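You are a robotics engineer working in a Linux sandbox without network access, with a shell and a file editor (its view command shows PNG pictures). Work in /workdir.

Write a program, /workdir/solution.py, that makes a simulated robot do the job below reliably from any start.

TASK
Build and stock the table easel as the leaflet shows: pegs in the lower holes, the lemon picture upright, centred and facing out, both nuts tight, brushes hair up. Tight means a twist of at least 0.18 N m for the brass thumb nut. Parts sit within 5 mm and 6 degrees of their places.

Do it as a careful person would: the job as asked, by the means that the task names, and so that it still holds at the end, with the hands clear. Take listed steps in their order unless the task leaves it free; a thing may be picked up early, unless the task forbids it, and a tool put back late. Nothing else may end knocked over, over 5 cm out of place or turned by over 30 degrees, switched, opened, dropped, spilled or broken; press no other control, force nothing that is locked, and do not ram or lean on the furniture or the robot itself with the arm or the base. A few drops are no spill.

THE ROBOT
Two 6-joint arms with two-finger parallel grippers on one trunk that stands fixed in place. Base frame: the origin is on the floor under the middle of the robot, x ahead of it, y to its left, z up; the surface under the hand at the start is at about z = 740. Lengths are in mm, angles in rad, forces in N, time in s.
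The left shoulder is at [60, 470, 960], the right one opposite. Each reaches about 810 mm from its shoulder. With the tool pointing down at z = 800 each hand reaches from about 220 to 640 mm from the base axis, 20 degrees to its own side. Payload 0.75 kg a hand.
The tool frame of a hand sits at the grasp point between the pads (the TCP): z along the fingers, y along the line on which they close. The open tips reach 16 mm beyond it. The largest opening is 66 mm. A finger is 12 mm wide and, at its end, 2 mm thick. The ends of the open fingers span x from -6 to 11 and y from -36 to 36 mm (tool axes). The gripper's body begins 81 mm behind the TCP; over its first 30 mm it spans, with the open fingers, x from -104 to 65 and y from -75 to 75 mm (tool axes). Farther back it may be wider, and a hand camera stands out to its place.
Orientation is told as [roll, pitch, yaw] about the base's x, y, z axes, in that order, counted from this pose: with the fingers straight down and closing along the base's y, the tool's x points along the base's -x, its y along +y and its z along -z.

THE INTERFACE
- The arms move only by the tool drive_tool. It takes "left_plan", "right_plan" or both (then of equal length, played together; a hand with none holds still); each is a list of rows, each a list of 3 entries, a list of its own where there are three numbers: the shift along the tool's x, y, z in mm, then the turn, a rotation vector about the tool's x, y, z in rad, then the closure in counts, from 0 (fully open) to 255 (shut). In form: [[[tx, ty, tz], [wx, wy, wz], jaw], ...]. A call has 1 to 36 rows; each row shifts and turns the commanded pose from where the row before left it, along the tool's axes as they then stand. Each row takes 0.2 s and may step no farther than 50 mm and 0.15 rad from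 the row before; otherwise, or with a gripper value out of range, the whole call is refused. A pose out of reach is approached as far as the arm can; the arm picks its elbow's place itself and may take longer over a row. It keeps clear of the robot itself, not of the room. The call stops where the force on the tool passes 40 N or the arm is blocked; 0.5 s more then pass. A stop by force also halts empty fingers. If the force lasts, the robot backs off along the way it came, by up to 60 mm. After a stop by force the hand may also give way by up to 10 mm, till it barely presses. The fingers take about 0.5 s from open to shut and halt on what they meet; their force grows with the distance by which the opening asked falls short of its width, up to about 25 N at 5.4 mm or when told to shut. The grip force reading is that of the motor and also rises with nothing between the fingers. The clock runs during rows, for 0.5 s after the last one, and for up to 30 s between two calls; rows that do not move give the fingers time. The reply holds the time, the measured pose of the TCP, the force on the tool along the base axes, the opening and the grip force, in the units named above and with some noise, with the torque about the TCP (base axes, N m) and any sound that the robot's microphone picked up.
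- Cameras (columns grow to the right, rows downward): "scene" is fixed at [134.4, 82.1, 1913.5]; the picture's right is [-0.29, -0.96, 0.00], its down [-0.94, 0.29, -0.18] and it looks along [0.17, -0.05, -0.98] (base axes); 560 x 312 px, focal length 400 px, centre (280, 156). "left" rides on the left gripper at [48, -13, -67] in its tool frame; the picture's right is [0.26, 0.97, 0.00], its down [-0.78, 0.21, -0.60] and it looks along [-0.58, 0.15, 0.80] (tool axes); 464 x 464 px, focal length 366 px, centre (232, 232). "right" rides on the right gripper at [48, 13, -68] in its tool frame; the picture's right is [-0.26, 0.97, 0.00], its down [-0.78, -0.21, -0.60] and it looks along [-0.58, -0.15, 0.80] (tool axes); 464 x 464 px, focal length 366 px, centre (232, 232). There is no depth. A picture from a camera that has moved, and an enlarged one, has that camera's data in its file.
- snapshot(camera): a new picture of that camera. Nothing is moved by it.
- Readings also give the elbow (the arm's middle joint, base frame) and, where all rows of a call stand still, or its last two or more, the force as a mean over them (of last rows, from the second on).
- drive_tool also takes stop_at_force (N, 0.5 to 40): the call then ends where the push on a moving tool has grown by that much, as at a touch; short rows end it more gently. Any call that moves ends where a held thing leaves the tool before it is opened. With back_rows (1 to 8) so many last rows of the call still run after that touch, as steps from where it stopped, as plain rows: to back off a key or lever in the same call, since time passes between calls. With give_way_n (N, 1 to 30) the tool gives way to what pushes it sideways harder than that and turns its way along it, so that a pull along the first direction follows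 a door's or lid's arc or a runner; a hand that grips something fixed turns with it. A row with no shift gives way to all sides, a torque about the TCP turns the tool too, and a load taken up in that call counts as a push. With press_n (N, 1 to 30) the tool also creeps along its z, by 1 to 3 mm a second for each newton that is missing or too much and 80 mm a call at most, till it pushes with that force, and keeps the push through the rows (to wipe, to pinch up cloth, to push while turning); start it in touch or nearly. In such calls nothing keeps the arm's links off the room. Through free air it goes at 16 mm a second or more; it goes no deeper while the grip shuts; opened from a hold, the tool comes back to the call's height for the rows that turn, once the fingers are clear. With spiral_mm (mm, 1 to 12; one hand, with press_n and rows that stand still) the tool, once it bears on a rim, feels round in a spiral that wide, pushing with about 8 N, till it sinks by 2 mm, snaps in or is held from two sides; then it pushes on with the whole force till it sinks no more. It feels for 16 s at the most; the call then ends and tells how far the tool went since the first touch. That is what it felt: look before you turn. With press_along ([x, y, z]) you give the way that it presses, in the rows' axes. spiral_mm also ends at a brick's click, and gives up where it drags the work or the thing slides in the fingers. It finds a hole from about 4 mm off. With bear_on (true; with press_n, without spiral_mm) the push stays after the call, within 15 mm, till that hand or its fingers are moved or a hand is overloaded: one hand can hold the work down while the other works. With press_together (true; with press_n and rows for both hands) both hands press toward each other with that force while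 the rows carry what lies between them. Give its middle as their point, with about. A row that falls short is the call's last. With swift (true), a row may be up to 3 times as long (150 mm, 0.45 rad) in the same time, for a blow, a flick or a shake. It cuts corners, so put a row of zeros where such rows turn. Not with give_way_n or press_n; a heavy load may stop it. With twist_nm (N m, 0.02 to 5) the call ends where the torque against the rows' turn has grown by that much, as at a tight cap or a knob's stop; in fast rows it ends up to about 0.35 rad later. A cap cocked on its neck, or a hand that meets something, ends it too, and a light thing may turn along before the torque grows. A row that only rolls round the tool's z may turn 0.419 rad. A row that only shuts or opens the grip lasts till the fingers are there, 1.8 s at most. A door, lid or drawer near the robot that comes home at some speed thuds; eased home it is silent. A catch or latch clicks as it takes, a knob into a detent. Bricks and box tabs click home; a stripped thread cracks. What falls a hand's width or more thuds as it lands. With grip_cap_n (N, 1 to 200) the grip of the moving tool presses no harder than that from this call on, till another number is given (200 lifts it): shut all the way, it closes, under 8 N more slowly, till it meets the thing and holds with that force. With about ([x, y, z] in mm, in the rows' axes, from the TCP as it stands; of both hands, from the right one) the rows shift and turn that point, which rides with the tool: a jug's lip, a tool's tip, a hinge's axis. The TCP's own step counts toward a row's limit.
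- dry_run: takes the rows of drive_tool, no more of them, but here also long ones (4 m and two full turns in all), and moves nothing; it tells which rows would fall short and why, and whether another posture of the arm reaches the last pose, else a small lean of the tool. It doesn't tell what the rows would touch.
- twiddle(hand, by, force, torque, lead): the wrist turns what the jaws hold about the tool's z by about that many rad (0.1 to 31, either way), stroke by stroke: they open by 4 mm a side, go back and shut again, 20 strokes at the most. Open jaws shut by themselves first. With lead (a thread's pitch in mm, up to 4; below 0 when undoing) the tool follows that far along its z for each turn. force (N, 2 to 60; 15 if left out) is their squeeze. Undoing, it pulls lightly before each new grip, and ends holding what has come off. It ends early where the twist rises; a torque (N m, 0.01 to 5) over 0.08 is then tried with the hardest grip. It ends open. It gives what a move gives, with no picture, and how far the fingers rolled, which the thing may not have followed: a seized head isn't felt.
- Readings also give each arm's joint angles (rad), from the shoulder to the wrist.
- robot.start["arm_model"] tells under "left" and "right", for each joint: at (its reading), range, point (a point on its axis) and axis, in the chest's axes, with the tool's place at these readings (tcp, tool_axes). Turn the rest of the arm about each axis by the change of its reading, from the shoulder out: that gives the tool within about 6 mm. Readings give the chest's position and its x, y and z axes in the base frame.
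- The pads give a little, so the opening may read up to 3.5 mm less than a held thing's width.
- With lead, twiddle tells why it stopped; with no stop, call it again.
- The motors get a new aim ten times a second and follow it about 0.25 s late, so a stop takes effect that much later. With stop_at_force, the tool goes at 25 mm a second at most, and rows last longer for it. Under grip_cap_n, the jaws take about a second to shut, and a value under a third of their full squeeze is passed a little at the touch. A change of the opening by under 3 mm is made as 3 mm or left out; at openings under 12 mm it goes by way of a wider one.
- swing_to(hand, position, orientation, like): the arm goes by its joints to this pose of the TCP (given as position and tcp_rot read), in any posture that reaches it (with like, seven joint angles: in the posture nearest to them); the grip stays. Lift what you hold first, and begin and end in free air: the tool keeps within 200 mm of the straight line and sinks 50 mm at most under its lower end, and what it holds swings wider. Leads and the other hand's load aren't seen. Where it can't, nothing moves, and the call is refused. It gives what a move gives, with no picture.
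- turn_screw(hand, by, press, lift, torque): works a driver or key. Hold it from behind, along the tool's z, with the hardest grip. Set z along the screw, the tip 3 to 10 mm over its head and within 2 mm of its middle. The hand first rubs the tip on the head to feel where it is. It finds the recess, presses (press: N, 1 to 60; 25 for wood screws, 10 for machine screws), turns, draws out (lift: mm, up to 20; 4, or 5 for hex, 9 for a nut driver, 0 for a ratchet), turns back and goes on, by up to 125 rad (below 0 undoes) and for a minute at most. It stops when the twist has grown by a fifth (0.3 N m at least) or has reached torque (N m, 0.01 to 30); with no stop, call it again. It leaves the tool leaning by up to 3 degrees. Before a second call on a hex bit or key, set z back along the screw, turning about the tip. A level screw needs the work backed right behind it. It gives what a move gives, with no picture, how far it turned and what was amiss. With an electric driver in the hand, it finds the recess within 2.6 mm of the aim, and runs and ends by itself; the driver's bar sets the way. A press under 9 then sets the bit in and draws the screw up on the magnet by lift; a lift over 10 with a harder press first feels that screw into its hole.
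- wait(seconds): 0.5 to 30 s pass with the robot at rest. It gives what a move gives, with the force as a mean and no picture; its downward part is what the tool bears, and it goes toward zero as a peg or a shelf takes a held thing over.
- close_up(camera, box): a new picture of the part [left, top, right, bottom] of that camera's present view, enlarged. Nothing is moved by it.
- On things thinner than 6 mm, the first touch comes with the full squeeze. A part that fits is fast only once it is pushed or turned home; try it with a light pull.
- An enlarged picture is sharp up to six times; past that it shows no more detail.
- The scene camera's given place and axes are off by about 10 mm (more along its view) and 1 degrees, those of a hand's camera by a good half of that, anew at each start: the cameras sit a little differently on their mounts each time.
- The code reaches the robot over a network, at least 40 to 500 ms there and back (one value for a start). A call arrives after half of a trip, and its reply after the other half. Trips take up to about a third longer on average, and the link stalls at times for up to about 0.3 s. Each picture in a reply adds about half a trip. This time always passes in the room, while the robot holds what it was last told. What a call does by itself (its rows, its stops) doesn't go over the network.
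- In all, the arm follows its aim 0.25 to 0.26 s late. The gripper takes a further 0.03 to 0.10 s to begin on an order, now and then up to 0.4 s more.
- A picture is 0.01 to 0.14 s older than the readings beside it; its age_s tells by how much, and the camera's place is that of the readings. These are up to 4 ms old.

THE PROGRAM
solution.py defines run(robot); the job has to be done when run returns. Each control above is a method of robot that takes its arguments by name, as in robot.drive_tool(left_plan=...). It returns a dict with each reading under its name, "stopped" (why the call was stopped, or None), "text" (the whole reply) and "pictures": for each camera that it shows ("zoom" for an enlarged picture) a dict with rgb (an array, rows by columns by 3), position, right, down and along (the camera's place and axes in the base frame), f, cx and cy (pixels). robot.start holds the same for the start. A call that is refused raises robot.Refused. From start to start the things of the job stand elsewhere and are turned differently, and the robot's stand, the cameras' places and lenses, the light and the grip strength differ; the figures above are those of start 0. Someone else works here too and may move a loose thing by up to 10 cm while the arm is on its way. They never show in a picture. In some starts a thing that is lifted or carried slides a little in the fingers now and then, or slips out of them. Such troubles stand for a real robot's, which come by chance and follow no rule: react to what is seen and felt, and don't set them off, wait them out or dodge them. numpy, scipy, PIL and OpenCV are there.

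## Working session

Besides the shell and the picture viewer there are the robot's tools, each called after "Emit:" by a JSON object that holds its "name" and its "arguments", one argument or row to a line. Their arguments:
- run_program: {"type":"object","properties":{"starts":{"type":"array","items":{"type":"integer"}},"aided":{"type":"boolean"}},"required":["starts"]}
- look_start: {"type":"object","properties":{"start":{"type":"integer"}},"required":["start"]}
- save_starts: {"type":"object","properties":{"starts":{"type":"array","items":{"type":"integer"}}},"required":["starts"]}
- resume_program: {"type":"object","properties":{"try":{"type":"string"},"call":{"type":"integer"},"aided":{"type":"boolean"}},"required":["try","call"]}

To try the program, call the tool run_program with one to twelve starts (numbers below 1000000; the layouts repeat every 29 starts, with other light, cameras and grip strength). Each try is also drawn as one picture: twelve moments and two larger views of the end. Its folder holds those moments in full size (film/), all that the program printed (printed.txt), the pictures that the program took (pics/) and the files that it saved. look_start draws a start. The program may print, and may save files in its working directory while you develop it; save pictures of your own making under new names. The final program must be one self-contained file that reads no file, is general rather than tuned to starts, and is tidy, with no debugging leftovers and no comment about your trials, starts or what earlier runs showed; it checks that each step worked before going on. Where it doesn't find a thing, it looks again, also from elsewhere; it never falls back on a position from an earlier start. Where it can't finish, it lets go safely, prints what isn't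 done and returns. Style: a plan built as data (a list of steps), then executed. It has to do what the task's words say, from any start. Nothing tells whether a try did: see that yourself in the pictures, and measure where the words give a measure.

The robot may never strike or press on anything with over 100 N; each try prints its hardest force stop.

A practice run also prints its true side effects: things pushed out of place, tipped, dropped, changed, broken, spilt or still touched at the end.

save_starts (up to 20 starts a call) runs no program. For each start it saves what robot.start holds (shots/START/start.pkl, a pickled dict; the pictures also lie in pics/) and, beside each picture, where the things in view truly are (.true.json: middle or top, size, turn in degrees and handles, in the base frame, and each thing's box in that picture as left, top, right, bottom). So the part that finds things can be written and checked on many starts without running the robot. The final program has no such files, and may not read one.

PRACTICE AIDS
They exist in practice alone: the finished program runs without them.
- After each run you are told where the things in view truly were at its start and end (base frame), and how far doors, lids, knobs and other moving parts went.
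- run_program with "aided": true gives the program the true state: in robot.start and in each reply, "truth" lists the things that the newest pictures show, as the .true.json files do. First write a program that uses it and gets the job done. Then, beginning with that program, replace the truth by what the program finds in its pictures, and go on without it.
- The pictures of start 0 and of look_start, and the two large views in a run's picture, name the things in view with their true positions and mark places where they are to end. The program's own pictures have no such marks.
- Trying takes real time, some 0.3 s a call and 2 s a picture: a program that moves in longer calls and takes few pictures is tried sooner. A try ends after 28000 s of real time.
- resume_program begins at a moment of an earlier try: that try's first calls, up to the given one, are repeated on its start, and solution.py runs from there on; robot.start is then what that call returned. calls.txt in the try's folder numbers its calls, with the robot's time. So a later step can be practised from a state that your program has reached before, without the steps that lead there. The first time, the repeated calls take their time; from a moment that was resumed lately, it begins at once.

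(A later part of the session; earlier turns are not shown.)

```bash
cd /workdir; cat src/j_nuts.py; cat src/l_plan.py
```

```text
# ---------------------------------------------------------------- the nuts

LEAD = 1 / (2 * np.pi)  # mm for each rad
THREAD = 39.0  # rad from where a nut catches the thread to its seat
RAIL_THICKNESS, NUT_HEIGHT = 13.3, 16.0


def round_stud(arm, seat, grip, start, end):
    """Postures that swing a hand clockwise round a stud, since it cannot stand over it and roll."""
    return inverse(arm.side, seat @ hinge(2, -np.linspace(start, end, 25)[1:]) @ grip)


class Threading(Fitting):
    """A nut is set on its stud and turned under a light push until the stud is in it. Little of the post shows
    by then, so it is followed by the rail that its stud passes through."""

    def __init__(self, world, step):
        super().__init__(world, step)
        rail, post = world['rail'], world[step.posts[0]]
        hole = min((move(rail.T, y * Y) for y in POSTS.values()), key=lambda hole: norm(hole - post.middle))
        post.put(shift(hole - move(post.T, POST_LENGTH * Z)) @ post.T, [0.7, 0.7, 0.5, 0.004, 0.004, 0.02], rail, shift(hole))
        post.play = post.covariance([0.4, 0.4, 0.1, 0.002, 0.002, 0.01], shift(hole))
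        self.things.insert(2, rail)
        self.thing.turned = 0.0
        rail.loosen()

    def room_needed(self):
        turns = hinge(2, -np.linspace(0, self.step.stroke, 4))
        tools = self.step.aim(self.world) @ turns @ self.spin @ inv(self.thing.local)
        return super().room_needed() + [part for tool in tools for part in hand_at(self.arm, tool, WIDEST)]

    def swing(self, angle):
        seat, grip = self.step.aim(self.world, self.step.entry - 3.5), self.spin @ inv(self.thing.local)
        self.arm.follow(round_stud(self.arm, seat, grip, 0, angle), pace=25, touching=True)
        self.spin = self.spin @ turn(Z, -angle)
        self.thing.loosen(0.3)

    def bear_on(self):
        self.push(self.step.entry - 3, 2)
        self.swing(self.step.stroke)
        self.watch()
        if self.lift > self.step.entry - 3:
            self.swing(-self.step.stroke)

    def sink(self):
        return True

    def check(self):
        if self.miss() > 3 or self.lift > self.step.entry - 2:
            raise Trouble(f'the {self.thing.name} is not on its stud')


class Tightening:
    """A nut is cranked down its stud with a fingertip, and then turned in strokes until the hardest grip slips."""
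    CRANK, PRESS = 8.0, 3.5

    def __init__(self, world, step):
        self.world, self.step, self.nut = world, step, world[step.thing]
        self.nut.put(self.nut.T, doubt(2, 0.01), world['rail'])
        self.nut.play = self.nut.covariance([1, 1, 0.7, 0.006, 0.006, 0.001], self.nut.T)
        self.stroke, self.carry, self.grip = self.longest_stroke()
        self.arm = self.carry.arm

    @property
    def seat(self):
        return pose(self.step.aim(self.world)[:3, :3], self.nut.T[:3, 3])

    @property
    def lift(self):
        return move(inv(self.world['rail'].T), self.nut.T[:3, 3])[2] - RAIL_THICKNESS

    def longest_stroke(self):
        lift, choices = np.clip(self.lift, 0, self.step.entry), []
        seated = self.seat @ shift(0, 0, -lift)
        for stroke in (2.4, 2.0, 1.7, 1.4, 1.1, 0.8, 0.6, 0.4):
            target = Target(seated @ shift(0, 0, 1.5), seated[:3, 2], lift, stroke=stroke)
            reaches = [Reach(arm, self.nut, target) for arm in self.world.arms]
            choices.append((stroke, cheapest(link(reach, reach) for reach in reaches)))
        stroke, carry = min(choices, key=lambda choice: choice[1].cost + 6 / choice[0])
        note('strokes', [(s, c.cost) for s, c in choices], stroke)
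        if carry.cost == np.inf:
            raise Trouble(f'the {self.nut.name} cannot be turned')
        return stroke, carry, inv(seated) @ carry.pick.tool

    def watch(self, unsure=1.0):
        nut, rail = self.nut, self.world['rail']
        for share in (1, 2, 3):
            over_hole = rail.T @ shift(0, np.copysign(70, nut.local[1, 3]), RAIL_THICKNESS + self.lift)
            nut.put(over_hole, share * doubt(0.6, 0.008) * (1, 1, unsure, 1, 1, 1), rail)
            rail.loosen(share)
            seen = self.world.look(self.arm.camera, [rail, nut])
            note('  see', list(seen.values()), nut.quality, rail.quality, self.lift, nut.local[:2, 3])
            if seen[nut]:
                return
        raise Trouble(f'the {nut.name} is not seen on its stud')

    def begin(self):
        arm = self.arm
        if arm_clearance(arm, arm.q[None], [(self.nut.shape, self.nut.T)])[0] < 15:
            withdraw(arm, self.carry.pick.opening)
        park(self.world.other(arm))
        arm.open(self.carry.pick.opening)
        travel_to(arm, backed(self.seat @ self.grip, RETREAT))
        self.watch()
        arm.go(self.seat @ self.grip)
        self.watch()

    def on_face(self, tool, angles, heights):
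        """Poses of a tool whose lowest fingertip edge goes clockwise round the nut's face, at some heights over it."""
        edge = FINGERTIPS - np.sign(tool[:3, 0] @ self.seat[:3, 2]) * 5.2 * X
        spots = np.c_[self.CRANK * np.cos(angles), -self.CRANK * np.sin(angles), NUT_HEIGHT + np.array(heights)]
        return np.array([pose(tool[:3, :3], spot - tool[:3, :3] @ edge) for spot in move(self.seat, spots)])

    def over_face(self):
        """Takes the hand to where it can crank; gives its pose there, or None if there is no such place."""
        arm, up, face = self.arm, self.seat[:3, 2], move(self.seat, NUT_HEIGHT * Z)
        outward = 14 * unit(np.cross(up, np.cross(face - shoulder(arm.side), up)))
        postures = nudging_postures(arm, face + outward + 8 * up, face - outward - 6 * up, -up)[:, 0]
        axes = up @ forward(arm.side, postures)[:, :3, :3]
        postures = postures[(np.abs(axes[:, 0]) > 0.45) & (axes[:, 2] < -0.5)]
        postures = postures[arm_clearance(arm, postures, self.world.obstacles(arm), 0) > 5][:12]
        tools = forward(arm.side, postures[np.argsort(norm(postures - arm.q))])
        hovers = inverse(arm.side, np.array([backed(self.on_face(tool, [0], [8])[0], 20) for tool in tools]).reshape(-1, 4, 4))
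        note('  faces', len(tools))
        withdraw(arm, self.carry.pick.opening)
        return arm.T if reach_any(arm, hovers[slack(hovers) > 0.03], 8) else None

    def crank(self, tool, turns):
        """Presses the shut fingers lightly on the nut's face and goes round with them, two turns at a time."""
        arm, up, angles = self.arm, self.seat[:3, 2], np.linspace(0, 4 * np.pi, 49)
        above, level = self.on_face(tool, [0, 0], [8, 0])
        arm.open(0)
        arm.go(above)
        arm.go(shift(-self.PRESS * up) @ level, 3, touching=True)
        for _ in range(0, turns, 2):
            off = arm.T[:3, 3] - level[:3, 3]
            note('    crank', off @ self.seat[:3, :3], arm.wrench[0])
            if off @ up < -self.lift - 3.5 or norm(np.cross(off, up)) > 9:
                break
            tools = self.on_face(tool, angles, off @ up - self.PRESS - 0.6 * LEAD * angles)
            arm.follow(inverse(arm.side, tools), pace=5, touching=True)
        note('    crank', (arm.T[:3, 3] - level[:3, 3]) @ self.seat[:3, :3], arm.wrench[0])
        arm.follow(arm.straight(shift(10 * up) @ arm.T, tool), pace=10)
        arm.open(self.carry.pick.opening)
        self.nut.local = self.nut.local @ shift(0, 0, np.clip(off @ up, -max(self.lift, 0), 0))

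    def run_down(self):
        """Cranks for as long as the nut is seen to sink by it."""
        tool = self.over_face()
        while tool is not None:
            self.watch()
            before = self.lift
            self.crank(tool, int(before + 2.5))
            self.watch(2.5)
            note('  cranked', before, self.lift)
            self.nut.turned = max(self.nut.turned, THREAD - (self.lift + 0.5) / LEAD)
            if not 0.4 < self.lift < before - 0.6:
                break
        self.begin()

    def turn(self, pieces):
        """Makes a stroke, lets go and swings back; gives the mean twist that was read. Slipping fingers may walk
        along the nut and would then drag the easel, so the stroke ends early if they do."""
        arm, seat, angle, twists = self.arm, self.seat, 0.0, []
        arm.settle(seat @ self.grip, -6 * arm.T[:3, 2], 2.2)
        start = gap(arm.T, seat @ self.grip)  # note
        arm.shut(200)
        if not -5 < arm.width - self.carry.width < 2.5:
            raise Trouble(f'the {self.nut.name} was not grasped well')
        grip = inv(seat) @ arm.T
        for goal in np.linspace(0, self.stroke, pieces + 1)[1:]:
            arm.follow(round_stud(arm, seat, grip, angle, goal), pace=40 if pieces == 1 else 25, touching=True)
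            angle, (force, torque) = goal, arm.wrench
            twists.append((torque + np.cross(arm.T[:3, 3] - self.nut.middle, force) / 1000) @ seat[:3, 2])
            walked = gap(arm.T, seat @ turn(Z, -angle) @ grip)
            note('    piece', angle, twists[-1], force, walked[:3]) if pieces > 1 else 0  # note
            if norm(walked[:3]) > 4:
                break
        note('stroke', self.lift, self.nut.turned, angle, start[:3], walked[:3], np.mean(twists))
        self.nut.turned += angle
        self.nut.local = self.nut.local @ shift(0, 0, -LEAD * angle * (pieces == 1))
        arm.open(min(self.carry.pick.opening, 46))
        arm.follow(round_stud(arm, self.seat, self.grip, angle, 0.08), round_stud(arm, self.seat, self.grip, 0.08, 0),
                   pace=(60, 12))
        self.watch()
        return np.mean(twists)

    def run(self):
        nut, slips = self.nut, 0
        try:
            self.begin()
            nut.turned = min(nut.turned, THREAD - (self.lift - 2.2) / LEAD)
            if self.lift > 1.5:
                self.turn(1)
                self.run_down()
            while nut.turned + self.stroke < THREAD - 1.5 and self.lift > 1:
                self.turn(1)
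            while nut.turned < THREAD + (2.3 if slips > 1 else 8):
                slips += self.turn(int(self.stroke / 0.5) + 1) > 0.095 and nut.turned > THREAD - 2
            if self.lift > 2.8:
                raise Trouble(f'the {nut.name} does not get tight')
        finally:
            withdraw(self.arm, self.carry.pick.opening)


# ---------------------------------------------------------------- the plan

BOTH, FLAT, RAIL_TOP = tuple(POSTS), np.eye(4), POST_LENGTH + 13.1
PEG_PLACES = {name: shift(11, y, PEG_HOLE) @ turn(Y, -np.pi / 2) for name, y in POSTS.items()}
WELL_PLACES = {colour: shift(*at, PLATE_Z + 1) for colour, at in WELLS.items()}
CANVAS_PLACE = shift(-15.5, 0, 76.5)
PEGS_HOME = [Step(peg, Homing, EASEL, PEG_PLACES[post], posts=(post,)) for peg, post in zip(('peg 1', 'peg 2'), BOTH)]
PLAN = [
    Step('upright 1', Fitting, EASEL, shift(0, -70, 0), SOCKET_DEPTH + 15, SOCKET_DEPTH, 0.9),
    Step('upright 2', Fitting, EASEL, shift(0, 70, 0), SOCKET_DEPTH + 15, SOCKET_DEPTH, 0.9),
    Step('peg 1', Fitting, EASEL, PEG_PLACES['upright 1'], 35, 18, 0.9, BOTH[:1], out=(-1, 0, 0)),
    Step('peg 2', Fitting, EASEL, PEG_PLACES['upright 2'], 35, 18, 0.9, BOTH[1:], out=(-1, 0, 0)),
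    Step('ledge', Fitting, EASEL, shift(0, 0, 62.3), STUD_TOP - 50, POST_LENGTH - 62.3, 1.3, BOTH),
    Step('canvas', Fitting, EASEL, CANVAS_PLACE, 25, 7, 1.8, BOTH, out=(-0.25, 0, 1), slant=0.14),
    Step('canvas', Leaning, EASEL, CANVAS_PLACE, posts=BOTH),
    Step('clamp', Fitting, EASEL, shift(0, 0, 198), STUD_TOP - 186, POST_LENGTH - 206, 1.3, BOTH),
    Step('rail', Fitting, EASEL, shift(0, 0, POST_LENGTH), 38, STUD_TOP - POST_LENGTH, 0.9, BOTH),
    Step('nut 1', Threading, EASEL, shift(0, -70, RAIL_TOP), 27, 12.2, 0.6, BOTH[:1], stroke=0.5),
    Step('nut 1', Tightening, EASEL, shift(0, -70, RAIL_TOP), 27, 12.2, 0.6, BOTH[:1]),
    *PEGS_HOME,
    Step('nut 2', Threading, EASEL, shift(0, 70, RAIL_TOP), 27, 12.2, 0.6, BOTH[1:], stroke=0.5),
    Step('nut 2', Tightening, EASEL, shift(0, 70, RAIL_TOP), 27, 12.2, 0.6, BOTH[1:]),
    *PEGS_HOME,
    Step('canvas', Centring, EASEL, CANVAS_PLACE, posts=BOTH),
    Step('green pot', Fitting, FLAT, WELL_PLACES['green'], 34, 19, 0.9),
    Step('yellow pot', Fitting, FLAT, WELL_PLACES['yellow'], 34, 19, 0.9),
    Step('cup', Fitting, FLAT, WELL_PLACES['teal'], 34, 19, 1.5),
    Step('red brush', Fitting, FLAT, WELL_PLACES['red'], 34, 19, 1.5, lean=16),
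    Step('blue brush', Fitting, FLAT, WELL_PLACES['blue'], 34, 19, 1.5, lean=16)]
FITTINGS = [step for step in PLAN if issubclass(step.skill, Fitting)]
TWINS = {'upright 1': 'upright 2', 'peg 1': 'peg 2', 'nut 1': 'nut 2'}
MIDDLE = (-150, 150)
FAULTS = (Trouble, ArithmeticError, LookupError, ValueError)


def imagined(world, moves=()):
    """A copy of the world in which some things have been moved."""
    dream = copy.deepcopy(world, {id(world.robot): world.robot})
    for name, T in moves:
        dream.relocate(dream[name], T)
    return dream


def rehearse(dream, last=None):
    """Goes through the plan in an imagined world; gives the steps whose things cannot be fetched."""
    blocked = []
    for step in FITTINGS[:last]:
        if step.thing not in dream.done:
            if plan_fetch(dream, dream[step.thing], step.target(dream)).cost >= LAST_RESORT:
                blocked.append(step.thing)
            dream.relocate(dream[step.thing], step.home(dream))
    return blocked


def deal_twins(world):
    """Gives like things to those of their places that are reached more easily."""
    dream = imagined(world)
    for step, following in zip(FITTINGS, FITTINGS[1:]):
        if TWINS.get(step.thing) == following.thing and step.thing not in world.done:
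            costs = np.array([[min(plan_fetch(dream, dream[one.thing], other.target(dream)).cost, 50)
                               for other in (step, following)] for one in (step, following)])
            note('twins', step.thing, costs.ravel())
            if costs.trace() > costs[::-1].trace() + 0.5:
                for each in (world, dream):
                    each.swap(step.thing, following.thing)
        if step.thing not in world.done:
            dream.relocate(dream[step.thing], step.home(dream))


def loose_neighbours(world, thing):
    """The things of the job that still lie about and may bar the way to a thing, the likeliest first."""
    others = [world[step.thing] for step in FITTINGS if step.thing not in world.done and step.thing != thing.name]
    apart = {other: norm(other.middle - thing.middle) - other.shape.radius for other in others if other.found}
    return [other for other in sorted(apart, key=apart.get)[:3] if apart[other] < thing.shape.radius + 150]


def clearings(world, thing):
    """Carries, of a thing, of its neighbours or of the base, that may make it easier to fetch."""
    for each in [thing] + loose_neighbours(world, thing):
        ys = (-800, world['base'].T[1, 3] - 330) if each.kind == 'canvas' else MIDDLE if each is thing else (-500, 600)
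        for carry in plan_moves(world, each, ys)[:4]:
            yield each, carry
    for carry in plan_pulls(world):
        yield world['base'], carry


def grasp_cost(world, name):
    return min(link(reach, reach).cost for reach in pickers(world, world[name]))


def unblocking(world, blocked, name):
    """A thing and a carry of it after which fewer things are blocked, or else the named one can be moved."""
    order, best, least = [step.thing for step in FITTINGS], None, min(grasp_cost(world, name) - 20, 200)
    for thing, carry in clearings(world, world[name]):
        dream = imagined(world, [(thing.name, carry.target.T)])
        last = max(order.index(name), order.index(thing.name)) + 1 if thing.name in order else None
        cost = grasp_cost(dream, name)
        if set(rehearse(dream, last)) <= set(blocked) - {name}:
            return thing, carry
        if cost < least:
            best, least = (thing, carry), cost
    return best


def make_room(world):
    """Moves what would be out of reach, or in the way, when the easel stands."""
    for arm in world.arms:
        if arm.load:
            put_aside(arm)
    for thing in world.things.values():
        find_again(world, thing)
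    blocked = rehearse(imagined(world))
    note('blocked', blocked)
    for name in 2 * blocked:
        found = name in blocked and unblocking(world, blocked, name)
        if found:
            bring(*found)
            blocked = rehearse(imagined(world))
            note('blocked', blocked)
    deal_twins(world)


def bring(thing, carry):
    if thing.kind == 'base':
        return pull(thing, carry)
    take(thing, carry)
    set_down(carry.arm, carry.target)


def clear_the_way(world, thing, target):
    """Moves a thing that cannot be fetched as it lies, or one that bars the way to it."""
    for moved, carry in clearings(world, thing):
        dream = imagined(world, [(moved.name, carry.target.T)])
        if plan_fetch(dream, dream[thing.name], target).cost < np.inf:
            return bring(moved, carry)
    for place in free_places(world, thing, 3, MIDDLE):
        carry = plan_fetch(world, thing, on_table(place))
        if carry.cost < np.inf:
            return bring(thing, carry)
    if thing.parent is None:
        thing.lose()
    raise Trouble(f'there is no way to grasp the {thing.name}')


def fetch(world, step):
    """Gets a thing into a hand that can take it to its place; after setbacks, by a new grasp."""
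    thing, anew = world[step.thing], world.setbacks % 3 == 2
    for _ in range(7):
        for needed in (world['base'], thing):
            find_again(world, needed)
        arm, target = world.holder_of(thing), step.target(world)
        if arm and not anew and Reach(arm, thing, target, held=True).station(0).cost < np.inf:
            return arm
        carry, anew = plan_fetch(world, thing, target), False
        if carry.target is target:
            take(thing, carry)
        elif carry.cost < np.inf:
            bring(thing, carry)
        elif arm:
            put_aside(arm)
        else:
            clear_the_way(world, thing, target)
        note(world)
    raise Trouble(f'the {thing.name} could not be got hold of')


def put_aside(arm):
    places = [on_table(T) for T in free_places(arm.world, arm.load, 60, (-500, 500))]
    set_down(arm, min(places, key=lambda place: Reach(arm, arm.load, place, turns=12, held=True).station(0).cost))


def recover(world):
    """Notes what a hand has lost, and opens the empty hands."""
    for arm in world.arms:
        if arm.load:
            arm.send([arm.sent] * 3)
        if arm.load and arm.width < 3:
            print(f'the {arm.load.name} has slipped out of the hand')
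            arm.load.lose()
            arm.load = None
        if not arm.load and arm.width < 10:
            arm.open(40)


def persist(world, what, action):
    """Does something, and after a setback does it again from how things then are."""
    for world.setbacks in range(9):
        try:
            return action()
        except (*FAULTS, world.robot.Refused) as trouble:
            print(f'{what}: {trouble}')
            note('TROUBLE', trouble, '' if isinstance(trouble, Trouble) else __import__('traceback').format_exc())
            recover(world)
    raise Trouble(f'{what}: given up')


def carry_out(world, step):
    persist(world, step.thing, lambda: step.skill(world, step).run())
    world.done.append(step.thing)


def inspect(world):
    """Looks at the easel from several sides; gives the steps whose things are not seen in their places."""
    base, seen = world['base'], set()
    things = [base] + [world[step.thing] for step in FITTINGS]
    for side in (1, -1, -1, 1):
        if len(seen) < len(things):
            unseen = next(thing for thing in things if thing not in seen)
            arm = nearer_arm(world, side * Y)
            postures = viewpoints(arm, (unseen.middle + world['canvas'].middle) / 2, (300, 460), (0.4, 1.4), 4000)
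            if reach_any(arm, postures):
                for thing in things:
                    thing.loosen(0.3)
                seen.update(thing for thing, shown in world.look(arm.camera, things).items() if shown)
                note('unseen', [thing.name for thing in things if thing not in seen])
    return [step for step in FITTINGS if not step.sits(world, 5)]


def let_go(world):
    """Puts down what a hand still holds, and takes both hands away."""
    for arm in sorted(world.arms, key=lambda arm: arm.load is None):
        try:
            if arm.load:
                put_aside(arm)
            park(arm)
        except (*FAULTS, world.robot.Refused) as trouble:
            print(trouble)
            withdraw(arm, WIDEST) if arm.load else None


def run(robot):
    world = World(robot)
    try:
        survey(world)
        persist(world, 'making room', lambda: make_room(world))
        for step in PLAN:
            carry_out(world, step)
        for step in inspect(world):
            print(f'Not done: the {step.thing} has left its place')
    except (*FAULTS, robot.Refused) as trouble:
        print(f'{trouble}. Not done:', ', '.join(dict.fromkeys(step.thing for step in PLAN[len(world.done):])))
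    let_go(world)
```

```bash
cd /workdir; cat src/k_nudge.py
```

```text
# ---------------------------------------------------------------- nudging things into their places

FINGERTIPS = np.array([3.7, 0.0, 16.0])
NOSE = np.vstack([box((-5.2, 5.2), (-1.5, 1.5), (0,)), box((-8, 8), (-5, 5), (-8,))])


def touching(tools, point, way):
    """Tool poses shifted so that the shut fingers, going along a way, just touch a point."""
    tools, lead = tools.copy(), (way @ tools[..., :3, :3] @ NOSE.T).max(-1)
    tools[..., :3, 3] = point - lead[..., None] * way - tools[..., :3, :3] @ FINGERTIPS
    return tools


def nudging_postures(arm, start, end, way):
    """Pairs of postures, the easiest first, in which shut fingers push along a way at two points."""
    angles = arm.world.random.uniform((-np.pi, 0, -np.pi), (np.pi, 1.5, np.pi), (3000, 3))
    tools = swing(Z, way) @ hinge(2, angles[:, 0]) @ hinge(1, angles[:, 1]) @ hinge(2, angles[:, 2])
    pairs = np.stack([inverse(arm.side, touching(tools, point, way)) for point in (start, end)], 1)
    room = slack(pairs).min(1)
    order = np.argsort(-np.minimum(room, 0.3) - 0.4 * np.minimum(np.cos(angles[:, 1]), 0.8))
    return pairs[order[room[order] > 0.05][:400]]


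class Nudging:
    """Shut fingers push a thing that is more than FINE mm out of its place back there, and FIRM mm beyond where it
    meets a stop. Each kind tells by its line which spot is pushed, where that is to go, and along which way."""
    FINE, FIRM = 2.5, 3.0
    DISTANCES, SLANTS, FACING = (280, 460), (0.5, 1.5), (0.5, 1.0)

    def __init__(self, world, step):
        self.world, self.step, self.thing = world, step, world[step.thing]
        self.things = [world[name] for name in ('base', *step.posts, 'ledge', step.thing)]

    @property
    def easel(self):
        return self.world['base'].T @ EASEL

    @property
    def offset(self):
        spot, goal, way = self.line()
        return (goal - spot) @ way

    def loosen(self):
        self.thing.play = self.thing.covariance([0.5, 3, 1, 0.006, 0.025, 0.01], self.thing.T)
        self.thing.loosen()

    def measure(self, pictures, anew):
        return any(self.world.study(pictures, self.things)[self.thing])

    def watch(self, arm, anew=False):
        pictures = [self.world.picture(arm.camera)]
        if self.thing.shape.radius < 40 and norm(arm.camera.T[:3, 3] - self.thing.middle) > 150:
            pictures.append(self.world.picture(arm.camera, self.thing.middle + box(*[(-40, 40)] * 3)))
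        seen = self.measure(pictures, anew)
        note('  nudge sees', seen, [each.quality for each in self.things], self.offset, gap(self.step.home(self.world), self.thing.T) * (1, 1, 1, 57, 57, 57))
        return seen

    def view(self):
        """Measures the thing from the front."""
        world = self.world
        self.loosen()
        for side in (1, 1, -1, 1):
            arm = nearer_arm(world, side * self.thing.middle)
            postures = viewpoints(arm, self.thing.middle, self.DISTANCES, self.SLANTS, 12000)
            facing = (forward(arm.side, postures) @ arm.camera.local)[:, :3, 2] @ self.easel[:3, 0]
            postures = postures[(facing > self.FACING[0]) & (facing < self.FACING[1])]
            if take_best_view(arm, postures, self.thing, {world['base']: self.line()[0]}) and self.watch(arm, True):
                return
            if world['base'].quality < SEEN:
                world['base'].loosen()
                scan_from(arm, world['base'].middle, (330, 480))
        raise Trouble(f'the {self.thing.name} is not seen on the easel')

    def approach(self):
        """Brings the shut fingers of the handier arm before the spot."""
        world, (spot, goal, way) = self.world, self.line()
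        for arm in sorted(world.arms, key=lambda arm: norm(shoulder(arm.side) - spot + 400 * way)):
            pairs = nudging_postures(arm, spot - 16 * way, goal, way)
            pairs = pairs[arm_clearance(arm, pairs[:, 1], world.placed([self.thing]), 0) > 2]
            park(world.other(arm))
            arm.open(0)
            if reach_any(arm, pairs[arm_clearance(arm, pairs[:, 0], world.obstacles(arm), 0) > 8, 0], 8):
                return arm
        raise Trouble(f'the {self.thing.name} cannot be pushed')

    def push(self, beyond):
        arm, way = self.approach(), self.line()[2]
        start = arm.T
        self.watch(arm)
        spot, goal, _ = self.line()
        arm.settle(touching(start, spot - 4 * way, way), -7 * way)
        note('  nudge', arm.name, start[:3, 2] @ way, 'from', spot, 'to', goal, gap(arm.T, touching(start, spot - 4 * way, way)), arm.wrench[0])
        arm.go(touching(start, goal + beyond * way, way), 2, touching=True)
        note('  pushed', gap(arm.T, touching(start, goal, way))[:3] @ arm.T[:3, :3].T @ self.easel[:3, :3], arm.wrench[0])
        arm.go(start, 6)
        self.thing.local = inv(self.thing.parent.T) @ self.step.home(self.world)
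        self.world['base'].loosen(0.3)

    def run(self):
        self.view()
        for more in (1, 1.3, 1.6, 2):
            if self.offset > self.FINE:
                self.push(more * self.FIRM)
                self.view()
        if self.offset > self.FINE + 1.5:
            raise Trouble(f'the {self.thing.name} does not go to its place')


class Leaning(Nudging):
    """The canvas may stay standing on the ledge instead of falling back, and would then bar the clamp."""

    def line(self):
        spot, way = move(self.thing.T, (-8, 0, 115)), self.easel[:3, 0]
        posts = np.mean(self.step.on_posts(self.world, 115)[1], 0)
        return spot, spot + ((posts - spot) @ way - 23) * way, way


class Centring(Nudging):
    """The canvas creeps along the ledge while the nuts are turned."""
    FINE, FIRM = 2.2, 0.0

    def line(self):
        off = np.mean([move(inv(middle), self.thing.middle)[1] for middle in (self.world['ledge'].T, self.easel)])
        spot, way = move(self.thing.T, (-1, np.sign(off) * 90, 50)), -np.sign(off) * self.easel[:3, 1]
        return spot, spot + abs(off) * way, way


class Homing(Nudging):
    """A peg may work its way out while the nuts are turned, and then droops under the ledge and would jam if it
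    were pushed. So it is gripped by its end, lifted into line with its hole and slid in before it is pushed."""
    FINE, FIRM, DEPTH, OPENING = 2.6, 2.0, 7.0, 34.0
    DISTANCES, SLANTS, FACING = (170, 300), (1.05, 1.55), (0.4, 0.85)

    def line(self):
        return move(self.thing.T, 46 * Z), move(self.step.home(self.world), 46 * Z), self.easel[:3, 0]

    def suppose(self, out):
        """Takes the peg to be about that far out."""
        pivot = self.step.home(self.world) @ shift(0, 0, 9 + out / 2)
        self.thing.put(pivot @ turn(Y, -0.05 - 0.016 * out) @ shift(0, 0, out / 2 - 9),
                       [0.8, 0.6, 1.5, 0.03 + 0.006 * out, 0.035, 0.001], self.world['base'], pivot)
        self.thing.play = self.thing.covariance([0.3, 0.3, 1, 0.02, 0.02, 0.001], pivot)

    def loosen(self):
        ledge, post = self.world['ledge'], self.world[self.step.posts[0]]
        post.put(self.easel @ shift(0, POSTS[post.name], 0), [0.2, 0.2, 0.3, 0.01, 0.01, 0.015], self.world['base'])
        post.play = post.covariance([0.2, 0.2, 0.3, 0.008, 0.008, 0.01], post.T)
        ledge.play = ledge.covariance([0.5, 0.3, 1.2, 0.008, 0.015, 0.004], ledge.T)
        ledge.loosen()
        self.suppose(3)

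    def measure(self, pictures, anew):
        world, peg, qualities = self.world, self.thing, {}
        world.study(pictures, self.things[:-1])
        for out in range(0, 16, 3) if anew else ():
            self.suppose(out)
            found = world.fit(pictures[-1], peg)
            qualities[out] = found.quality if found else 0
        if anew:
            self.suppose(max(qualities, key=qualities.get))
        note('    outs', list(qualities.values()))
        return any(world.track(pictures, peg)) and peg.quality > 0.57 and max(world['base'].quality, world['ledge'].quality) > SEEN

    def reaching(self, T, depth):
        """The easel's axes, just over the axis of a peg at T and that far in from its end."""
        return pose(self.easel[:3, :3], move(T, (46 - depth) * Z)) @ shift(0, 0, 0.8)

    def approach(self):
        """Brings an open hand before the peg. Gives the arm, the tool's pose from the upper corner of its
        fingertips, and how far short of home the ledge would stop that hand with the peg in its grip."""
        world, choices = self.world, []
        obstacles = world.placed([self.thing, world['ledge']]) + [(PLATFORM, np.eye(4))]
        for arm, pitch, (roll, corner, taper) in itertools.product(
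                world.arms, np.arange(0, 1.1, 0.05), ((0, -1.5, 0.38), (np.pi, 9, 0.28))):
            hand = turn(Y, np.pi / 2 + pitch) @ turn(Z, roll) @ shift(-corner, 0, -16)
            short = max(self.DEPTH + 1 - 5.3 / np.tan(pitch + taper), 0)
            tools = [self.reaching(T, self.DEPTH) @ hand for T in (self.thing.T, self.step.home(world))]
            postures = inverse(arm.side, np.array([backed(tools[0], 35), *tools]))
            room = slack(postures).min()
            if room > 0.02 and arm_clearance(arm, postures, obstacles, self.OPENING).min() > 4:
                choices.append((short - 14 * min(room, 0.25) + world.random.uniform(0, 0.5 + world.setbacks), arm, hand, short))
        if not choices:
            raise Trouble(f'the {self.thing.name} cannot be reached')
        _, arm, hand, short = min(choices, key=lambda choice: choice[0])
        park(world.other(arm))
        arm.open(self.OPENING)
        travel_to(arm, backed(self.reaching(self.thing.T, self.DEPTH) @ hand, 35))
        note('  grip', arm.name, short, hand[:3, 2], hand[2, 0])
        return arm, hand, short

    def slide(self, arm, goal, beyond):
        """Takes the tool to a goal in short moves, which make up for how far the arm gives way sideways."""
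        way, lead, before = self.easel[:3, 0], np.zeros(3), np.inf
        for k in range(7):
            error = goal[:3, 3] - arm.T[:3, 3]
            ahead = error @ way
            aside = error - ahead * way
            note('    slide', error @ self.easel[:3, :3], lead, arm.wrench[0], arm.width)
            if ahead < 0.5 - beyond / 2 or k > 1 and ahead > before - 0.4 and (ahead < 2 or k > 4):
                break
            lead, before = np.clip(lead + 0.6 * aside * (k > 0), -6, 6), ahead
            advance = min(ahead + beyond, 2.5 if norm(aside) > 5 and not k else 5 + k / 2)
            arm.go(shift(lead + (advance - ahead) * way) @ goal, 2.5, touching=True)

    def push(self, beyond):
        arm, hand, short = self.approach()
        self.watch(arm)
        home, back = self.step.home(self.world), -6 * arm.T[:3, 2]
        try:
            if self.offset > max(short + 2, 4.5):
                arm.settle(self.reaching(self.thing.T, self.DEPTH) @ hand, back)
                arm.shut(10)
                note('  gripped', arm.width, gap(arm.T, self.reaching(self.thing.T, self.DEPTH) @ hand))
                if 9 < arm.width < 17:
                    self.slide(arm, self.reaching(home, self.DEPTH - short) @ hand, 0.5 if short else beyond)
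            else:
                arm.open(0)
                arm.settle(shift(0, 0, 1) @ self.reaching(self.thing.T, -3) @ hand, back)
                self.slide(arm, shift(0, 0, -1.5) @ self.reaching(home, 0) @ hand, beyond)
        finally:
            withdraw(arm, self.OPENING if arm.width > 5 else 0)
        self.world['base'].loosen(0.2)
```

```bash
cd /workdir; cat src/e_arm.py src/f_world.py
```

```text
# ---------------------------------------------------------------- driving an arm

def joint_reading(reply, name):
    return np.delete(np.array(reply[name + '_joint angles'], float), 2)


def told_pose(shot):
    u, _, v = np.linalg.svd(np.array([shot['right'], shot['down'], shot['along']]).T)
    return pose(u @ v, shot['position'])


def hand_spheres(side):
    """Points with radii that cover a gripper and, apart from it, one finger."""
    def cover(pieces):
        skins = [Solid(points).skin(spacing) for points, spacing, _ in pieces]
        return np.vstack([np.c_[skin, np.full(len(skin), piece[2])] for skin, piece in zip(skins, pieces)])
    return (cover([(piece, 16, 4) for piece in hand_pieces(side)]),
            cover([(FINGER_TIP, 5, 0), (FINGER_ROOT, 11, 1.5)]))


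class Arm:
    """An arm with its gripper and camera. It offsets each command by the joints' sag and friction."""
    PARKED = np.array([-0.9, -0.5, 1.7, 0.0, 1.5, 0.0])
    MASSES = ((1, 0.8, (20, 0, 200)), (2, 0.7, (0, 0, 160)), (5, 0.9, (0, 0, 90)))
    SOFTNESS = np.array([0, 2.75, 2.55, 9, 4.5, 0]) / 1000
    FRICTION = np.array([4, 12, 6.5, 4, 4, 5]) / 1000
    GRAIN = np.array([0.1] * 3 + [np.radians(0.01)] * 3)  # the robot rounds each row to this

    def __init__(self, world, name):
        self.world, self.name, self.side = world, name, SIDES[name]
        start = world.robot.start
        self.joints = Joints(world.belief, self.side, joint_reading(start, name))
        self.camera = Frame(world.belief, name)
        self.camera.put(told_pose(start['pictures'][name]), doubt(5, 0.008), self.joints)
        self.hand, self.finger = hand_spheres(self.side)
        self.width, self.jaw, self.load = start[name + '_grip_width'], 0, None
        self.way, self.turned_at, self.learned, self.trust = np.ones(6, int), None, np.zeros((2, 6)), 0
        self.sent, self.aim, self.views, self.wrench = None, None, 0, None

    @property
    def q(self):
        return self.joints.q

    @property
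    def T(self):
        return self.joints.T

    def placed(self, q=None, opening=None):
        """Its links and fingers as placed shapes."""
        frames, opening = chain(self.side, self.q if q is None else q), opening or self.width
        return ([(UPPER_LINK, frames[1]), (LOWER_LINK, frames[2]), (HANDS[self.side], frames[6])]
                + [(FINGERS[sign], frames[6] @ shift(0, sign * opening / 2, 0)) for sign in (1, -1)])

    def spheres(self, postures, opening):
        """Centres, for each posture, and radii of spheres that cover the arm."""
        frames, finger = chain(self.side, postures), self.finger + (0, opening / 2, 0, 0)
        links = [(6, np.vstack([self.hand, finger, finger * (1, -1, 1, 1)])),
                 (2, np.array([(0, 0, z, 46.0) for z in range(0, 301, 30)])),
                 (1, np.array([(0, 0, z, 55.0) for z in range(180, 301, 40)]))]
        centres = [points[:, :3] @ frames[k][:, :3, :3].transpose(0, 2, 1) + frames[k][:, None, :3, 3]
                   for k, points in links]
        return np.concatenate(centres, 1), np.concatenate([points[:, 3] for _, points in links])

    def sag(self, q):
        frames, S, torque = chain(self.side, q), screws(self.side, q), np.zeros(6)
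        for k, mass, centre in self.MASSES:
            torque[:k + 1] += 9.8e-3 * mass * (S[:3].T + np.cross(S[3:].T, move(frames[k], centre)))[:k + 1, 2]
        return self.SOFTNESS * torque

    def lag(self, q):
        """How far a command has to lie beyond joints that have come to rest."""
        return self.sag(q) + self.learned[(self.way + 1) // 2, range(6)]

    def excess(self):
        return self.sent - self.joints.reading - self.joints.errors[2] - self.lag(self.q)

    def learn(self):
        """Corrects the lag by where the last free move ended, as far as the readings and pictures tell."""
        used = (self.way + 1) // 2, range(6)
        self.learned[used], self.trust = np.clip(self.learned[used] + self.trust * self.excess(), -0.016, 0.016), 0

    def anchor(self):
        """Makes the commanded pose known by naming it."""
        q = self.joints.reading + self.sag(self.q)
        T = forward(self.side, q)
        try:
            self.world.call('swing_to', hand=self.name, position=T[:3, 3].tolist(), like=np.insert(q, 2, 0).tolist(),
                            orientation=Rotation.from_matrix(T[:3, :3] @ DOWN).as_euler('xyz').tolist())
        except self.world.robot.Refused:
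            pass
        self.sent, self.aim, self.trust = q, T, 0

    def send(self, commands, **options):
        rows, longer = [], 3 if options.get('swift') else 1
        for T in forward(self.side, np.array(commands)):
            step = gap(self.aim, T)
            parts = int(max(norm(step[:3]) / 49, norm(step[3:]) / 0.148) / longer) + 1
            for here in [nudge(self.aim, step * (k + 1) / parts) for k in range(parts)]:
                row = np.rint(gap(self.aim, here) / self.GRAIN) * self.GRAIN
                self.aim = nudge(self.aim, row)
                rows.append([row[:3].tolist(), row[3:].tolist(), self.jaw])
        self.sent = commands[-1]
        for k in range(0, len(rows), 36):
            stopped = self.world.call('drive_tool', **{self.name + '_plan': rows[k:k + 36]}, **options)['stopped']
            if stopped:
                self.anchor()
                raise Stopped(f'the {self.name} arm was {stopped}')

    def commands(self, path, pace):
        """Those that lead through the postures of a path by at most pace mm a row."""
        tools, turns = forward(self.side, path), np.abs(np.diff(path, axis=0))
        strides = np.maximum(norm(np.diff(tools[:, :3, 3], axis=0)), 260 * norm(turns))
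        run = np.r_[0, np.cumsum(strides + 1e-6)]
        for count in itertools.count(1):
            ramp = np.minimum(np.minimum(np.arange(count) + 1, count - np.arange(count)), max(1, min(pace / 8, 4)))
            if run[-1] * ramp.max() / ramp.sum() <= pace:
                break
        stops = np.r_[0, np.cumsum(ramp)] / ramp.sum() * run[-1]
        postures = np.array([np.interp(stops, run, column) for column in path.T]).T
        commands = []
        for k, q in enumerate(postures):
            ahead = postures[k:] - q
            change = ahead[(np.abs(ahead) > 0.0015).argmax(0), range(6)]
            way = np.where(change != 0, np.sign(change), self.way).astype(int)
            self.way, self.turned_at = way, np.where(way != self.way, q, self.turned_at)
            commands.append(q - self.joints.errors[:2].sum(0) + self.lag(q) + self.FRICTION * self.way)
        return commands + commands[-1:]

    def follow(self, *legs, pace=35.0, touching=False, **options):
        """Moves through the postures of some legs, at one pace or at one for each leg."""
        self.learn()
        commands, start, self.turned_at, paces = [], self.q, self.q, np.resize(pace, len(legs))
        for leg, pace in zip(legs, paces):
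            path = np.vstack([start, leg])
            commands, start = commands + self.commands(path, pace), path[-1]
        commands += commands[-1:] * int(pace < 15) + [commands[-1] - self.FRICTION * self.way]
        self.send(commands, swift=bool(paces.max() > 40), **options)
        if np.abs(self.excess()).max() > 0.09:
            self.anchor()
            raise Trouble(f'the {self.name} arm did not get where it was sent')
        self.trust = (0.25 if pace > 25 else 0.45) * (self.way * (start - self.turned_at) > 0.005) * (not touching)

    def straight(self, start, T):
        path = inverse(self.side, between(start, T))
        if slack(path).min() < -0.09 or np.abs(np.diff(np.vstack([self.q, path]), axis=0)).max() > 0.5:
            raise Trouble(f'the {self.name} arm cannot go straight there')
        return path

    def go(self, T, pace=12.0, touching=False):
        """Takes the tool to a pose in a straight line."""
        self.follow(self.straight(self.T, T)[1:], pace=pace, touching=touching)

    def run_up(self, T, back):
        """Comes to a pose from a little way back, so that all joints have taken up their slack for going on."""
        path = self.straight(shift(back) @ T, T)
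        run = path[-1] - path[0]
        way = np.where(np.abs(run) > 0.0005, np.sign(run), self.way)
        run = way * np.maximum(way * run, 0.008)
        self.follow([path[-1] - run], [path[-1] - run / 4], path[-1:], pace=5)

    def off_by(self, T):
        step = gap(self.T, T)
        return max(norm(step[:3]), 80 * norm(step[3:]))

    def settle(self, T, back, within=1.3):
        """Goes to a pose and tries again, from a little way back, until the readings agree."""
        if self.off_by(T) > 7:
            self.go(T)
        for _ in range(3):
            if self.off_by(T) > within:
                self.run_up(T, back)

    def open(self, width):
        self.jaw = int(round(255 * (1 - np.clip(width, 0, WIDEST) / WIDEST)))
        self.send([self.sent])

    def shut(self, force):
        self.learn()
        self.jaw = 255
        self.send([self.sent] * 2, grip_cap_n=force)


# ---------------------------------------------------------------- the world: looking and keeping clear

THINGS = {'base': 'base', 'leaflet': 'leaflet', 'canvas': 'canvas', 'holder': 'holder', 'rack': 'rack',
          'ledge': 'ledge', 'upright 1': 'upright', 'upright 2': 'upright', 'rail': 'rail', 'clamp': 'clamp',
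          'cup': 'cup', 'yellow pot': 'yellow pot', 'green pot': 'green pot', 'red brush': 'red brush',
          'blue brush': 'blue brush', 'nut 1': 'nut', 'nut 2': 'nut', 'peg 1': 'peg', 'peg 2': 'peg'}
PLATFORM = Shape([Solid(box((-200, 170), (-900, 900), (600, 845)))]
                 + [Solid(box((-20, 140), (y - 80, y + 80), (845, 1010))) for y in (-470, 470)])
UNSEEN = Shape([Solid(box((200, 1100), (-900, 900), (TABLE_Z, TABLE_Z + 160)))])
SEEN = 0.48


class World:
    """The robot, the things on the table and what the pictures tell of them."""

    def __init__(self, robot):
        self.robot, self.belief, self.random = robot, Filter(), np.random.default_rng(0)
        self.arms = [Arm(self, name) for name in SIDES]
        self.things = {name: Thing(self.belief, name, kind) for name, kind in THINGS.items()}
        self.lenses = {name: Picture(None, shot['rgb'], shot['f'], (shot['cx'], shot['cy']))
                       for name, shot in robot.start['pictures'].items()}
        self.table, self.surveyed = np.array([(450.0, 0.0), (451.0, 1.0)]), False
        self.done, self.setbacks, self.pulled = [], 0, False

    def __getitem__(self, name):
        return self.things[name]

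    def other(self, arm):
        return self.arms[arm is self.arms[0]]

    def holder_of(self, thing):
        return next((arm for arm in self.arms if arm.load is thing), None)

    def swap(self, one, other):
        self.things[one], self.things[other] = self[other], self[one]
        self[one].name, self[other].name = one, other

    def relocate(self, thing, T):
        """Notes that a thing has been taken from where it rested."""
        if self['holder'].parent is thing:
            self['holder'].put(self['holder'].T, flat_doubt(4, 0.04))
        thing.parent, thing.local = None, T

    def call(self, control, **arguments):
        reply = getattr(self.robot, control)(**arguments)
        for arm in self.arms:
            if arm.name + '_joint angles' in reply:
                reading, arm.width = joint_reading(reply, arm.name), reply[arm.name + '_grip_width']
                arm.wrench = np.array([reply[arm.name + '_force'], reply[arm.name + '_wrist_torque']])
                if arm.name + '_plan' in arguments or np.abs(reading - arm.joints.reading).max() > 1e-4:
                    arm.joints.moved(reading)
        return reply

    def placed(self, without=()):
        return [(thing.shape, thing.T) for thing in self.things.values() if thing.found and thing not in without]

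    def backdrop(self, without=()):
        """All that a camera may see."""
        top = Shape([Solid(box(*self.table.T, (TABLE_Z - 30, TABLE_Z)), 'table')])
        return self.placed(without) + [(top, np.eye(4))] + [part for arm in self.arms for part in arm.placed()]

    def window(self, camera, C, points):
        """The part of a camera's view, as left, top, right and bottom, that shows some points enlarged."""
        lens = self.lenses[camera.name]
        pixels = np.clip(lens.pixels(move(inv(C), points)), 0, lens.size)
        share = np.clip(((np.ptp(pixels, axis=0) + 16) / lens.size).max(), 1 / 4, 1)
        corner = np.clip((pixels.min(0) + pixels.max(0) - share * lens.size) / 2, 0, (1 - share) * lens.size)
        return np.rint(np.r_[corner, corner + share * lens.size]).astype(int).tolist()

    def shoot(self, camera, window=None):
        if window is None or window[2] - window[0] > 0.8 * self.lenses[camera.name].size[0]:
            shot = self.call('snapshot', camera=camera.name)['pictures'][camera.name]
        else:
            shot = self.call('close_up', camera=camera.name, box=window)['pictures']['zoom']
        return Picture(camera, shot['rgb'], shot['f'], (shot['cx'], shot['cy']))

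    def fit(self, picture, thing, sought=None):
        spread = self.belief.spread(relative(thing, picture.camera))
        found = fit(picture, picture.camera.T, thing.shape, thing.T, self.backdrop([thing]), spread, sought)
        return found if found and found.count >= 22 else None

    def measure(self, picture, thing, sought=None):
        """Corrects the belief by a thing's edges in a picture. Gives the fit, or None if the thing is hidden."""
        for again in (True, True, False):
            found = self.fit(picture, thing, sought)
            if not found or found.quality < SEEN:
                return found
            G, step = relative(thing, picture.camera), gap(thing.T, found.T)
            self.belief.correct(G, step)
            if not again or norm(step[:3]) < 4 and norm(step[3:]) < 0.03:
                self.belief.P = self.belief.narrowed(G, found.information)
                return found

    def track(self, pictures, thing):
        """Measures a thing in some pictures and allows for a jolt if that fits them clearly better. Tells for each
        picture whether the thing was seen, or None if it was hidden."""
        before, outcomes = self.belief.state(), []
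        for jolt, order in ((0, 1), (1, 1), (1, -1))[:len(pictures) + 1]:
            self.belief.restore(before)
            thing.loosen(jolt)
            fits = [self.measure(picture, thing) for picture in pictures[::order]][::order]
            if len(pictures) > 1:
                fits = [found and self.fit(picture, thing) for found, picture in zip(fits, pictures)]
            if not jolt:
                weights = np.array([min(found.count, 80) if found else 1e-3 for found in fits])
            thing.quality = np.average([found.quality if found else 0.4 for found in fits], weights=weights)
            merit = thing.quality - 0.08 if jolt else max(thing.quality, SEEN)
            outcomes.append((merit, self.belief.state(), [found and bool(found.quality >= SEEN) for found in fits]))
            if merit > 0.85 or weights.max() < 30:
                break
        _, state, seen = max(outcomes, key=lambda outcome: outcome[0])
        self.belief.restore(state)
        note('    jolt', thing.name, [outcome[0] for outcome in outcomes]) if state is not outcomes[0][1] else 0  # note
        return seen

    def picture(self, camera, points=None):
        """A new picture, enlarged around the points if any are given."""
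        return self.shoot(camera, None if points is None else self.window(camera, camera.T, points))

    def study(self, pictures, things):
        return {thing: self.track(pictures, thing) for thing in things if thing.found}

    def look(self, camera, things):
        return {thing: seen[0] for thing, seen in self.study([self.picture(camera)], things).items()}

    def obstacles(self, arm, without=()):
        unseen = [] if self.surveyed else [(UNSEEN, np.eye(4))]
        return self.placed([arm.load, *without]) + self.other(arm).placed() + [(PLATFORM, np.eye(4))] + unseen


def clearance(points, radii, obstacles, floor=TABLE_Z, most=30.0):
    """For each set of spheres, its least distance from the table and the obstacles, up to a most."""
    least = np.minimum((points[..., 2] - radii).min(1) - floor, most)
    low, high = (points - radii[:, None]).min(1) - most, (points + radii[:, None]).max(1) + most
    for shape, T in obstacles:
        corners = move(T, box(*zip(shape.low, shape.high)))
        sets = np.flatnonzero(((low < corners.max(0)) & (high > corners.min(0))).all(1) & (least > -3))
        local = (points[sets] - T[:3, 3]) @ T[:3, :3]
        i, j = np.nonzero(np.maximum(shape.low - local, local - shape.high).max(2) - radii < least[sets, None])
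        if len(i):
            distance = np.min([solid.distance(local[i, j]) for solid in shape.solids], 0)
            np.minimum.at(least, sets[i], distance - radii[j])
    return least


def arm_clearance(arm, postures, obstacles, opening=None, laden=False, floor=TABLE_Z):
    """The clearance of an arm, and of its load if laden, in each posture."""
    points, radii = arm.spheres(postures, arm.width if opening is None else opening)
    if laden and arm.load:
        skin, tools = move(arm.load.local, SKINS[arm.load.kind]), forward(arm.side, postures)
        points = np.concatenate([points, skin @ tools[:, :3, :3].transpose(0, 2, 1) + tools[:, None, :3, 3]], 1)
        radii = np.r_[radii, np.zeros(len(skin))]
    return clearance(points, radii, obstacles, floor)


SKINS = {kind: shape.skin(max(6, shape.radius / 10)) for kind, shape in SHAPES.items()}
KEPT_UPRIGHT = ('cup', 'yellow pot', 'green pot')


def route(arm, goal, margin=18.0, sway=0.5):
    """Postures that take an arm to a goal posture clear of everything, by way of random ones if need be."""
    world, start = arm.world, arm.q
    obstacles, weights = world.obstacles(arm), np.array([550, 500, 400, 130, 220, 110])
    ends = arm_clearance(arm, np.array([start, goal]), obstacles, laden=True) - 1.5

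    def lean(postures):
        if arm.load is None or arm.load.kind not in KEPT_UPRIGHT:
            return np.zeros(len(postures))
        return angle_between((forward(arm.side, postures) @ arm.load.local)[:, :3, 2], Z)

    def passable(postures):
        room = [end + 0.08 * norm((postures - q) * weights) for end, q in zip(ends, (start, goal))]
        return ((arm_clearance(arm, postures, obstacles, laden=True) >= np.minimum(np.minimum(*room), margin))
                & (lean(postures) < lean(np.array([start, goal])).max() + sway))

    def leg(a, b):
        return np.linspace(a, b, int(norm((b - a) * weights) / 18) + 2)

    def around(q):
        """Postures above and behind one."""
        tools = [shift(0, 0, up) @ forward(arm.side, q) @ shift(0, 0, -back)
                 for up, back in ((70, 0), (180, 0), (320, 0), (0, 70), (80, 70), (200, 140))]
        return np.vstack([inverse(arm.side, np.array(tools)), q - np.outer((0.25, 0.55, 0.9), np.eye(6)[1])])

    nodes, verdicts = np.array([start, goal]), {}
    for spread in (0, 0.2, 0.3, 0.5, 0.5, 1, 1, 1.5, 2):
        extra = np.vstack([around(start), around(goal)])
        if spread:
            mixed = nodes[world.random.integers(len(nodes), size=(2, 30))]
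            extra = mixed[0] + world.random.uniform(0, 0.5, (30, 1)) * (mixed[1] - mixed[0])
            extra += spread * (world.random.normal(0, (0.3, 0.25, 0.3, 0.5, 0.4, 0.5), (30, 6)) - (0, 0.3, 0, 0, 0, 0))
        extra = extra[slack(extra) > 0]
        nodes = np.vstack([nodes, extra[passable(extra)]]) if len(extra) else nodes
        lengths = norm((nodes[:, None] - nodes) * weights) + 120
        for _ in range(80):
            failed = np.array([edge for edge, passed in verdicts.items() if not passed], int).reshape(-1, 2)
            blame = 15 * np.bincount(failed.ravel(), minlength=len(nodes))
            costs = lengths + blame + blame[:, None]
            costs[failed[:, 0], failed[:, 1]] = costs[failed[:, 1], failed[:, 0]] = np.inf
            before = dijkstra(costs, indices=1, return_predecessors=True)[1]
            if before[0] < 0:
                break
            way = [0]
            while way[-1] != 1:
                way.append(before[way[-1]])
            for i, j in zip(way, way[1:]):
                if (i, j) not in verdicts:
                    verdicts[i, j] = passable(leg(nodes[i], nodes[j])).all()
                if not verdicts[i, j]:
                    break
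            else:
                return [leg(nodes[i], nodes[j]) for i, j in zip(way, way[1:])]
    raise Trouble(f'no way was found for the {arm.name} arm')


def drive(arm, legs):
    for leg in legs:
        arm.follow(leg[1:], pace=40.0 if arm.load else 80.0)


def travel(arm, goal):
    """Takes an arm to a posture; the other arm makes way if need be."""
    other = arm.world.other(arm)
    if np.abs(goal - arm.q).max() > 0.02:
        try:
            legs = route(arm, goal)
        except Trouble:
            if not other.load:
                drive(other, route(other, Arm.PARKED))
            legs = route(arm, goal, 10.0, 1.2)
        drive(arm, legs)


def park(*arms):
    for arm in arms:
        if np.abs(Arm.PARKED - arm.q).max() > 0.15:
            travel(arm, Arm.PARKED)
```

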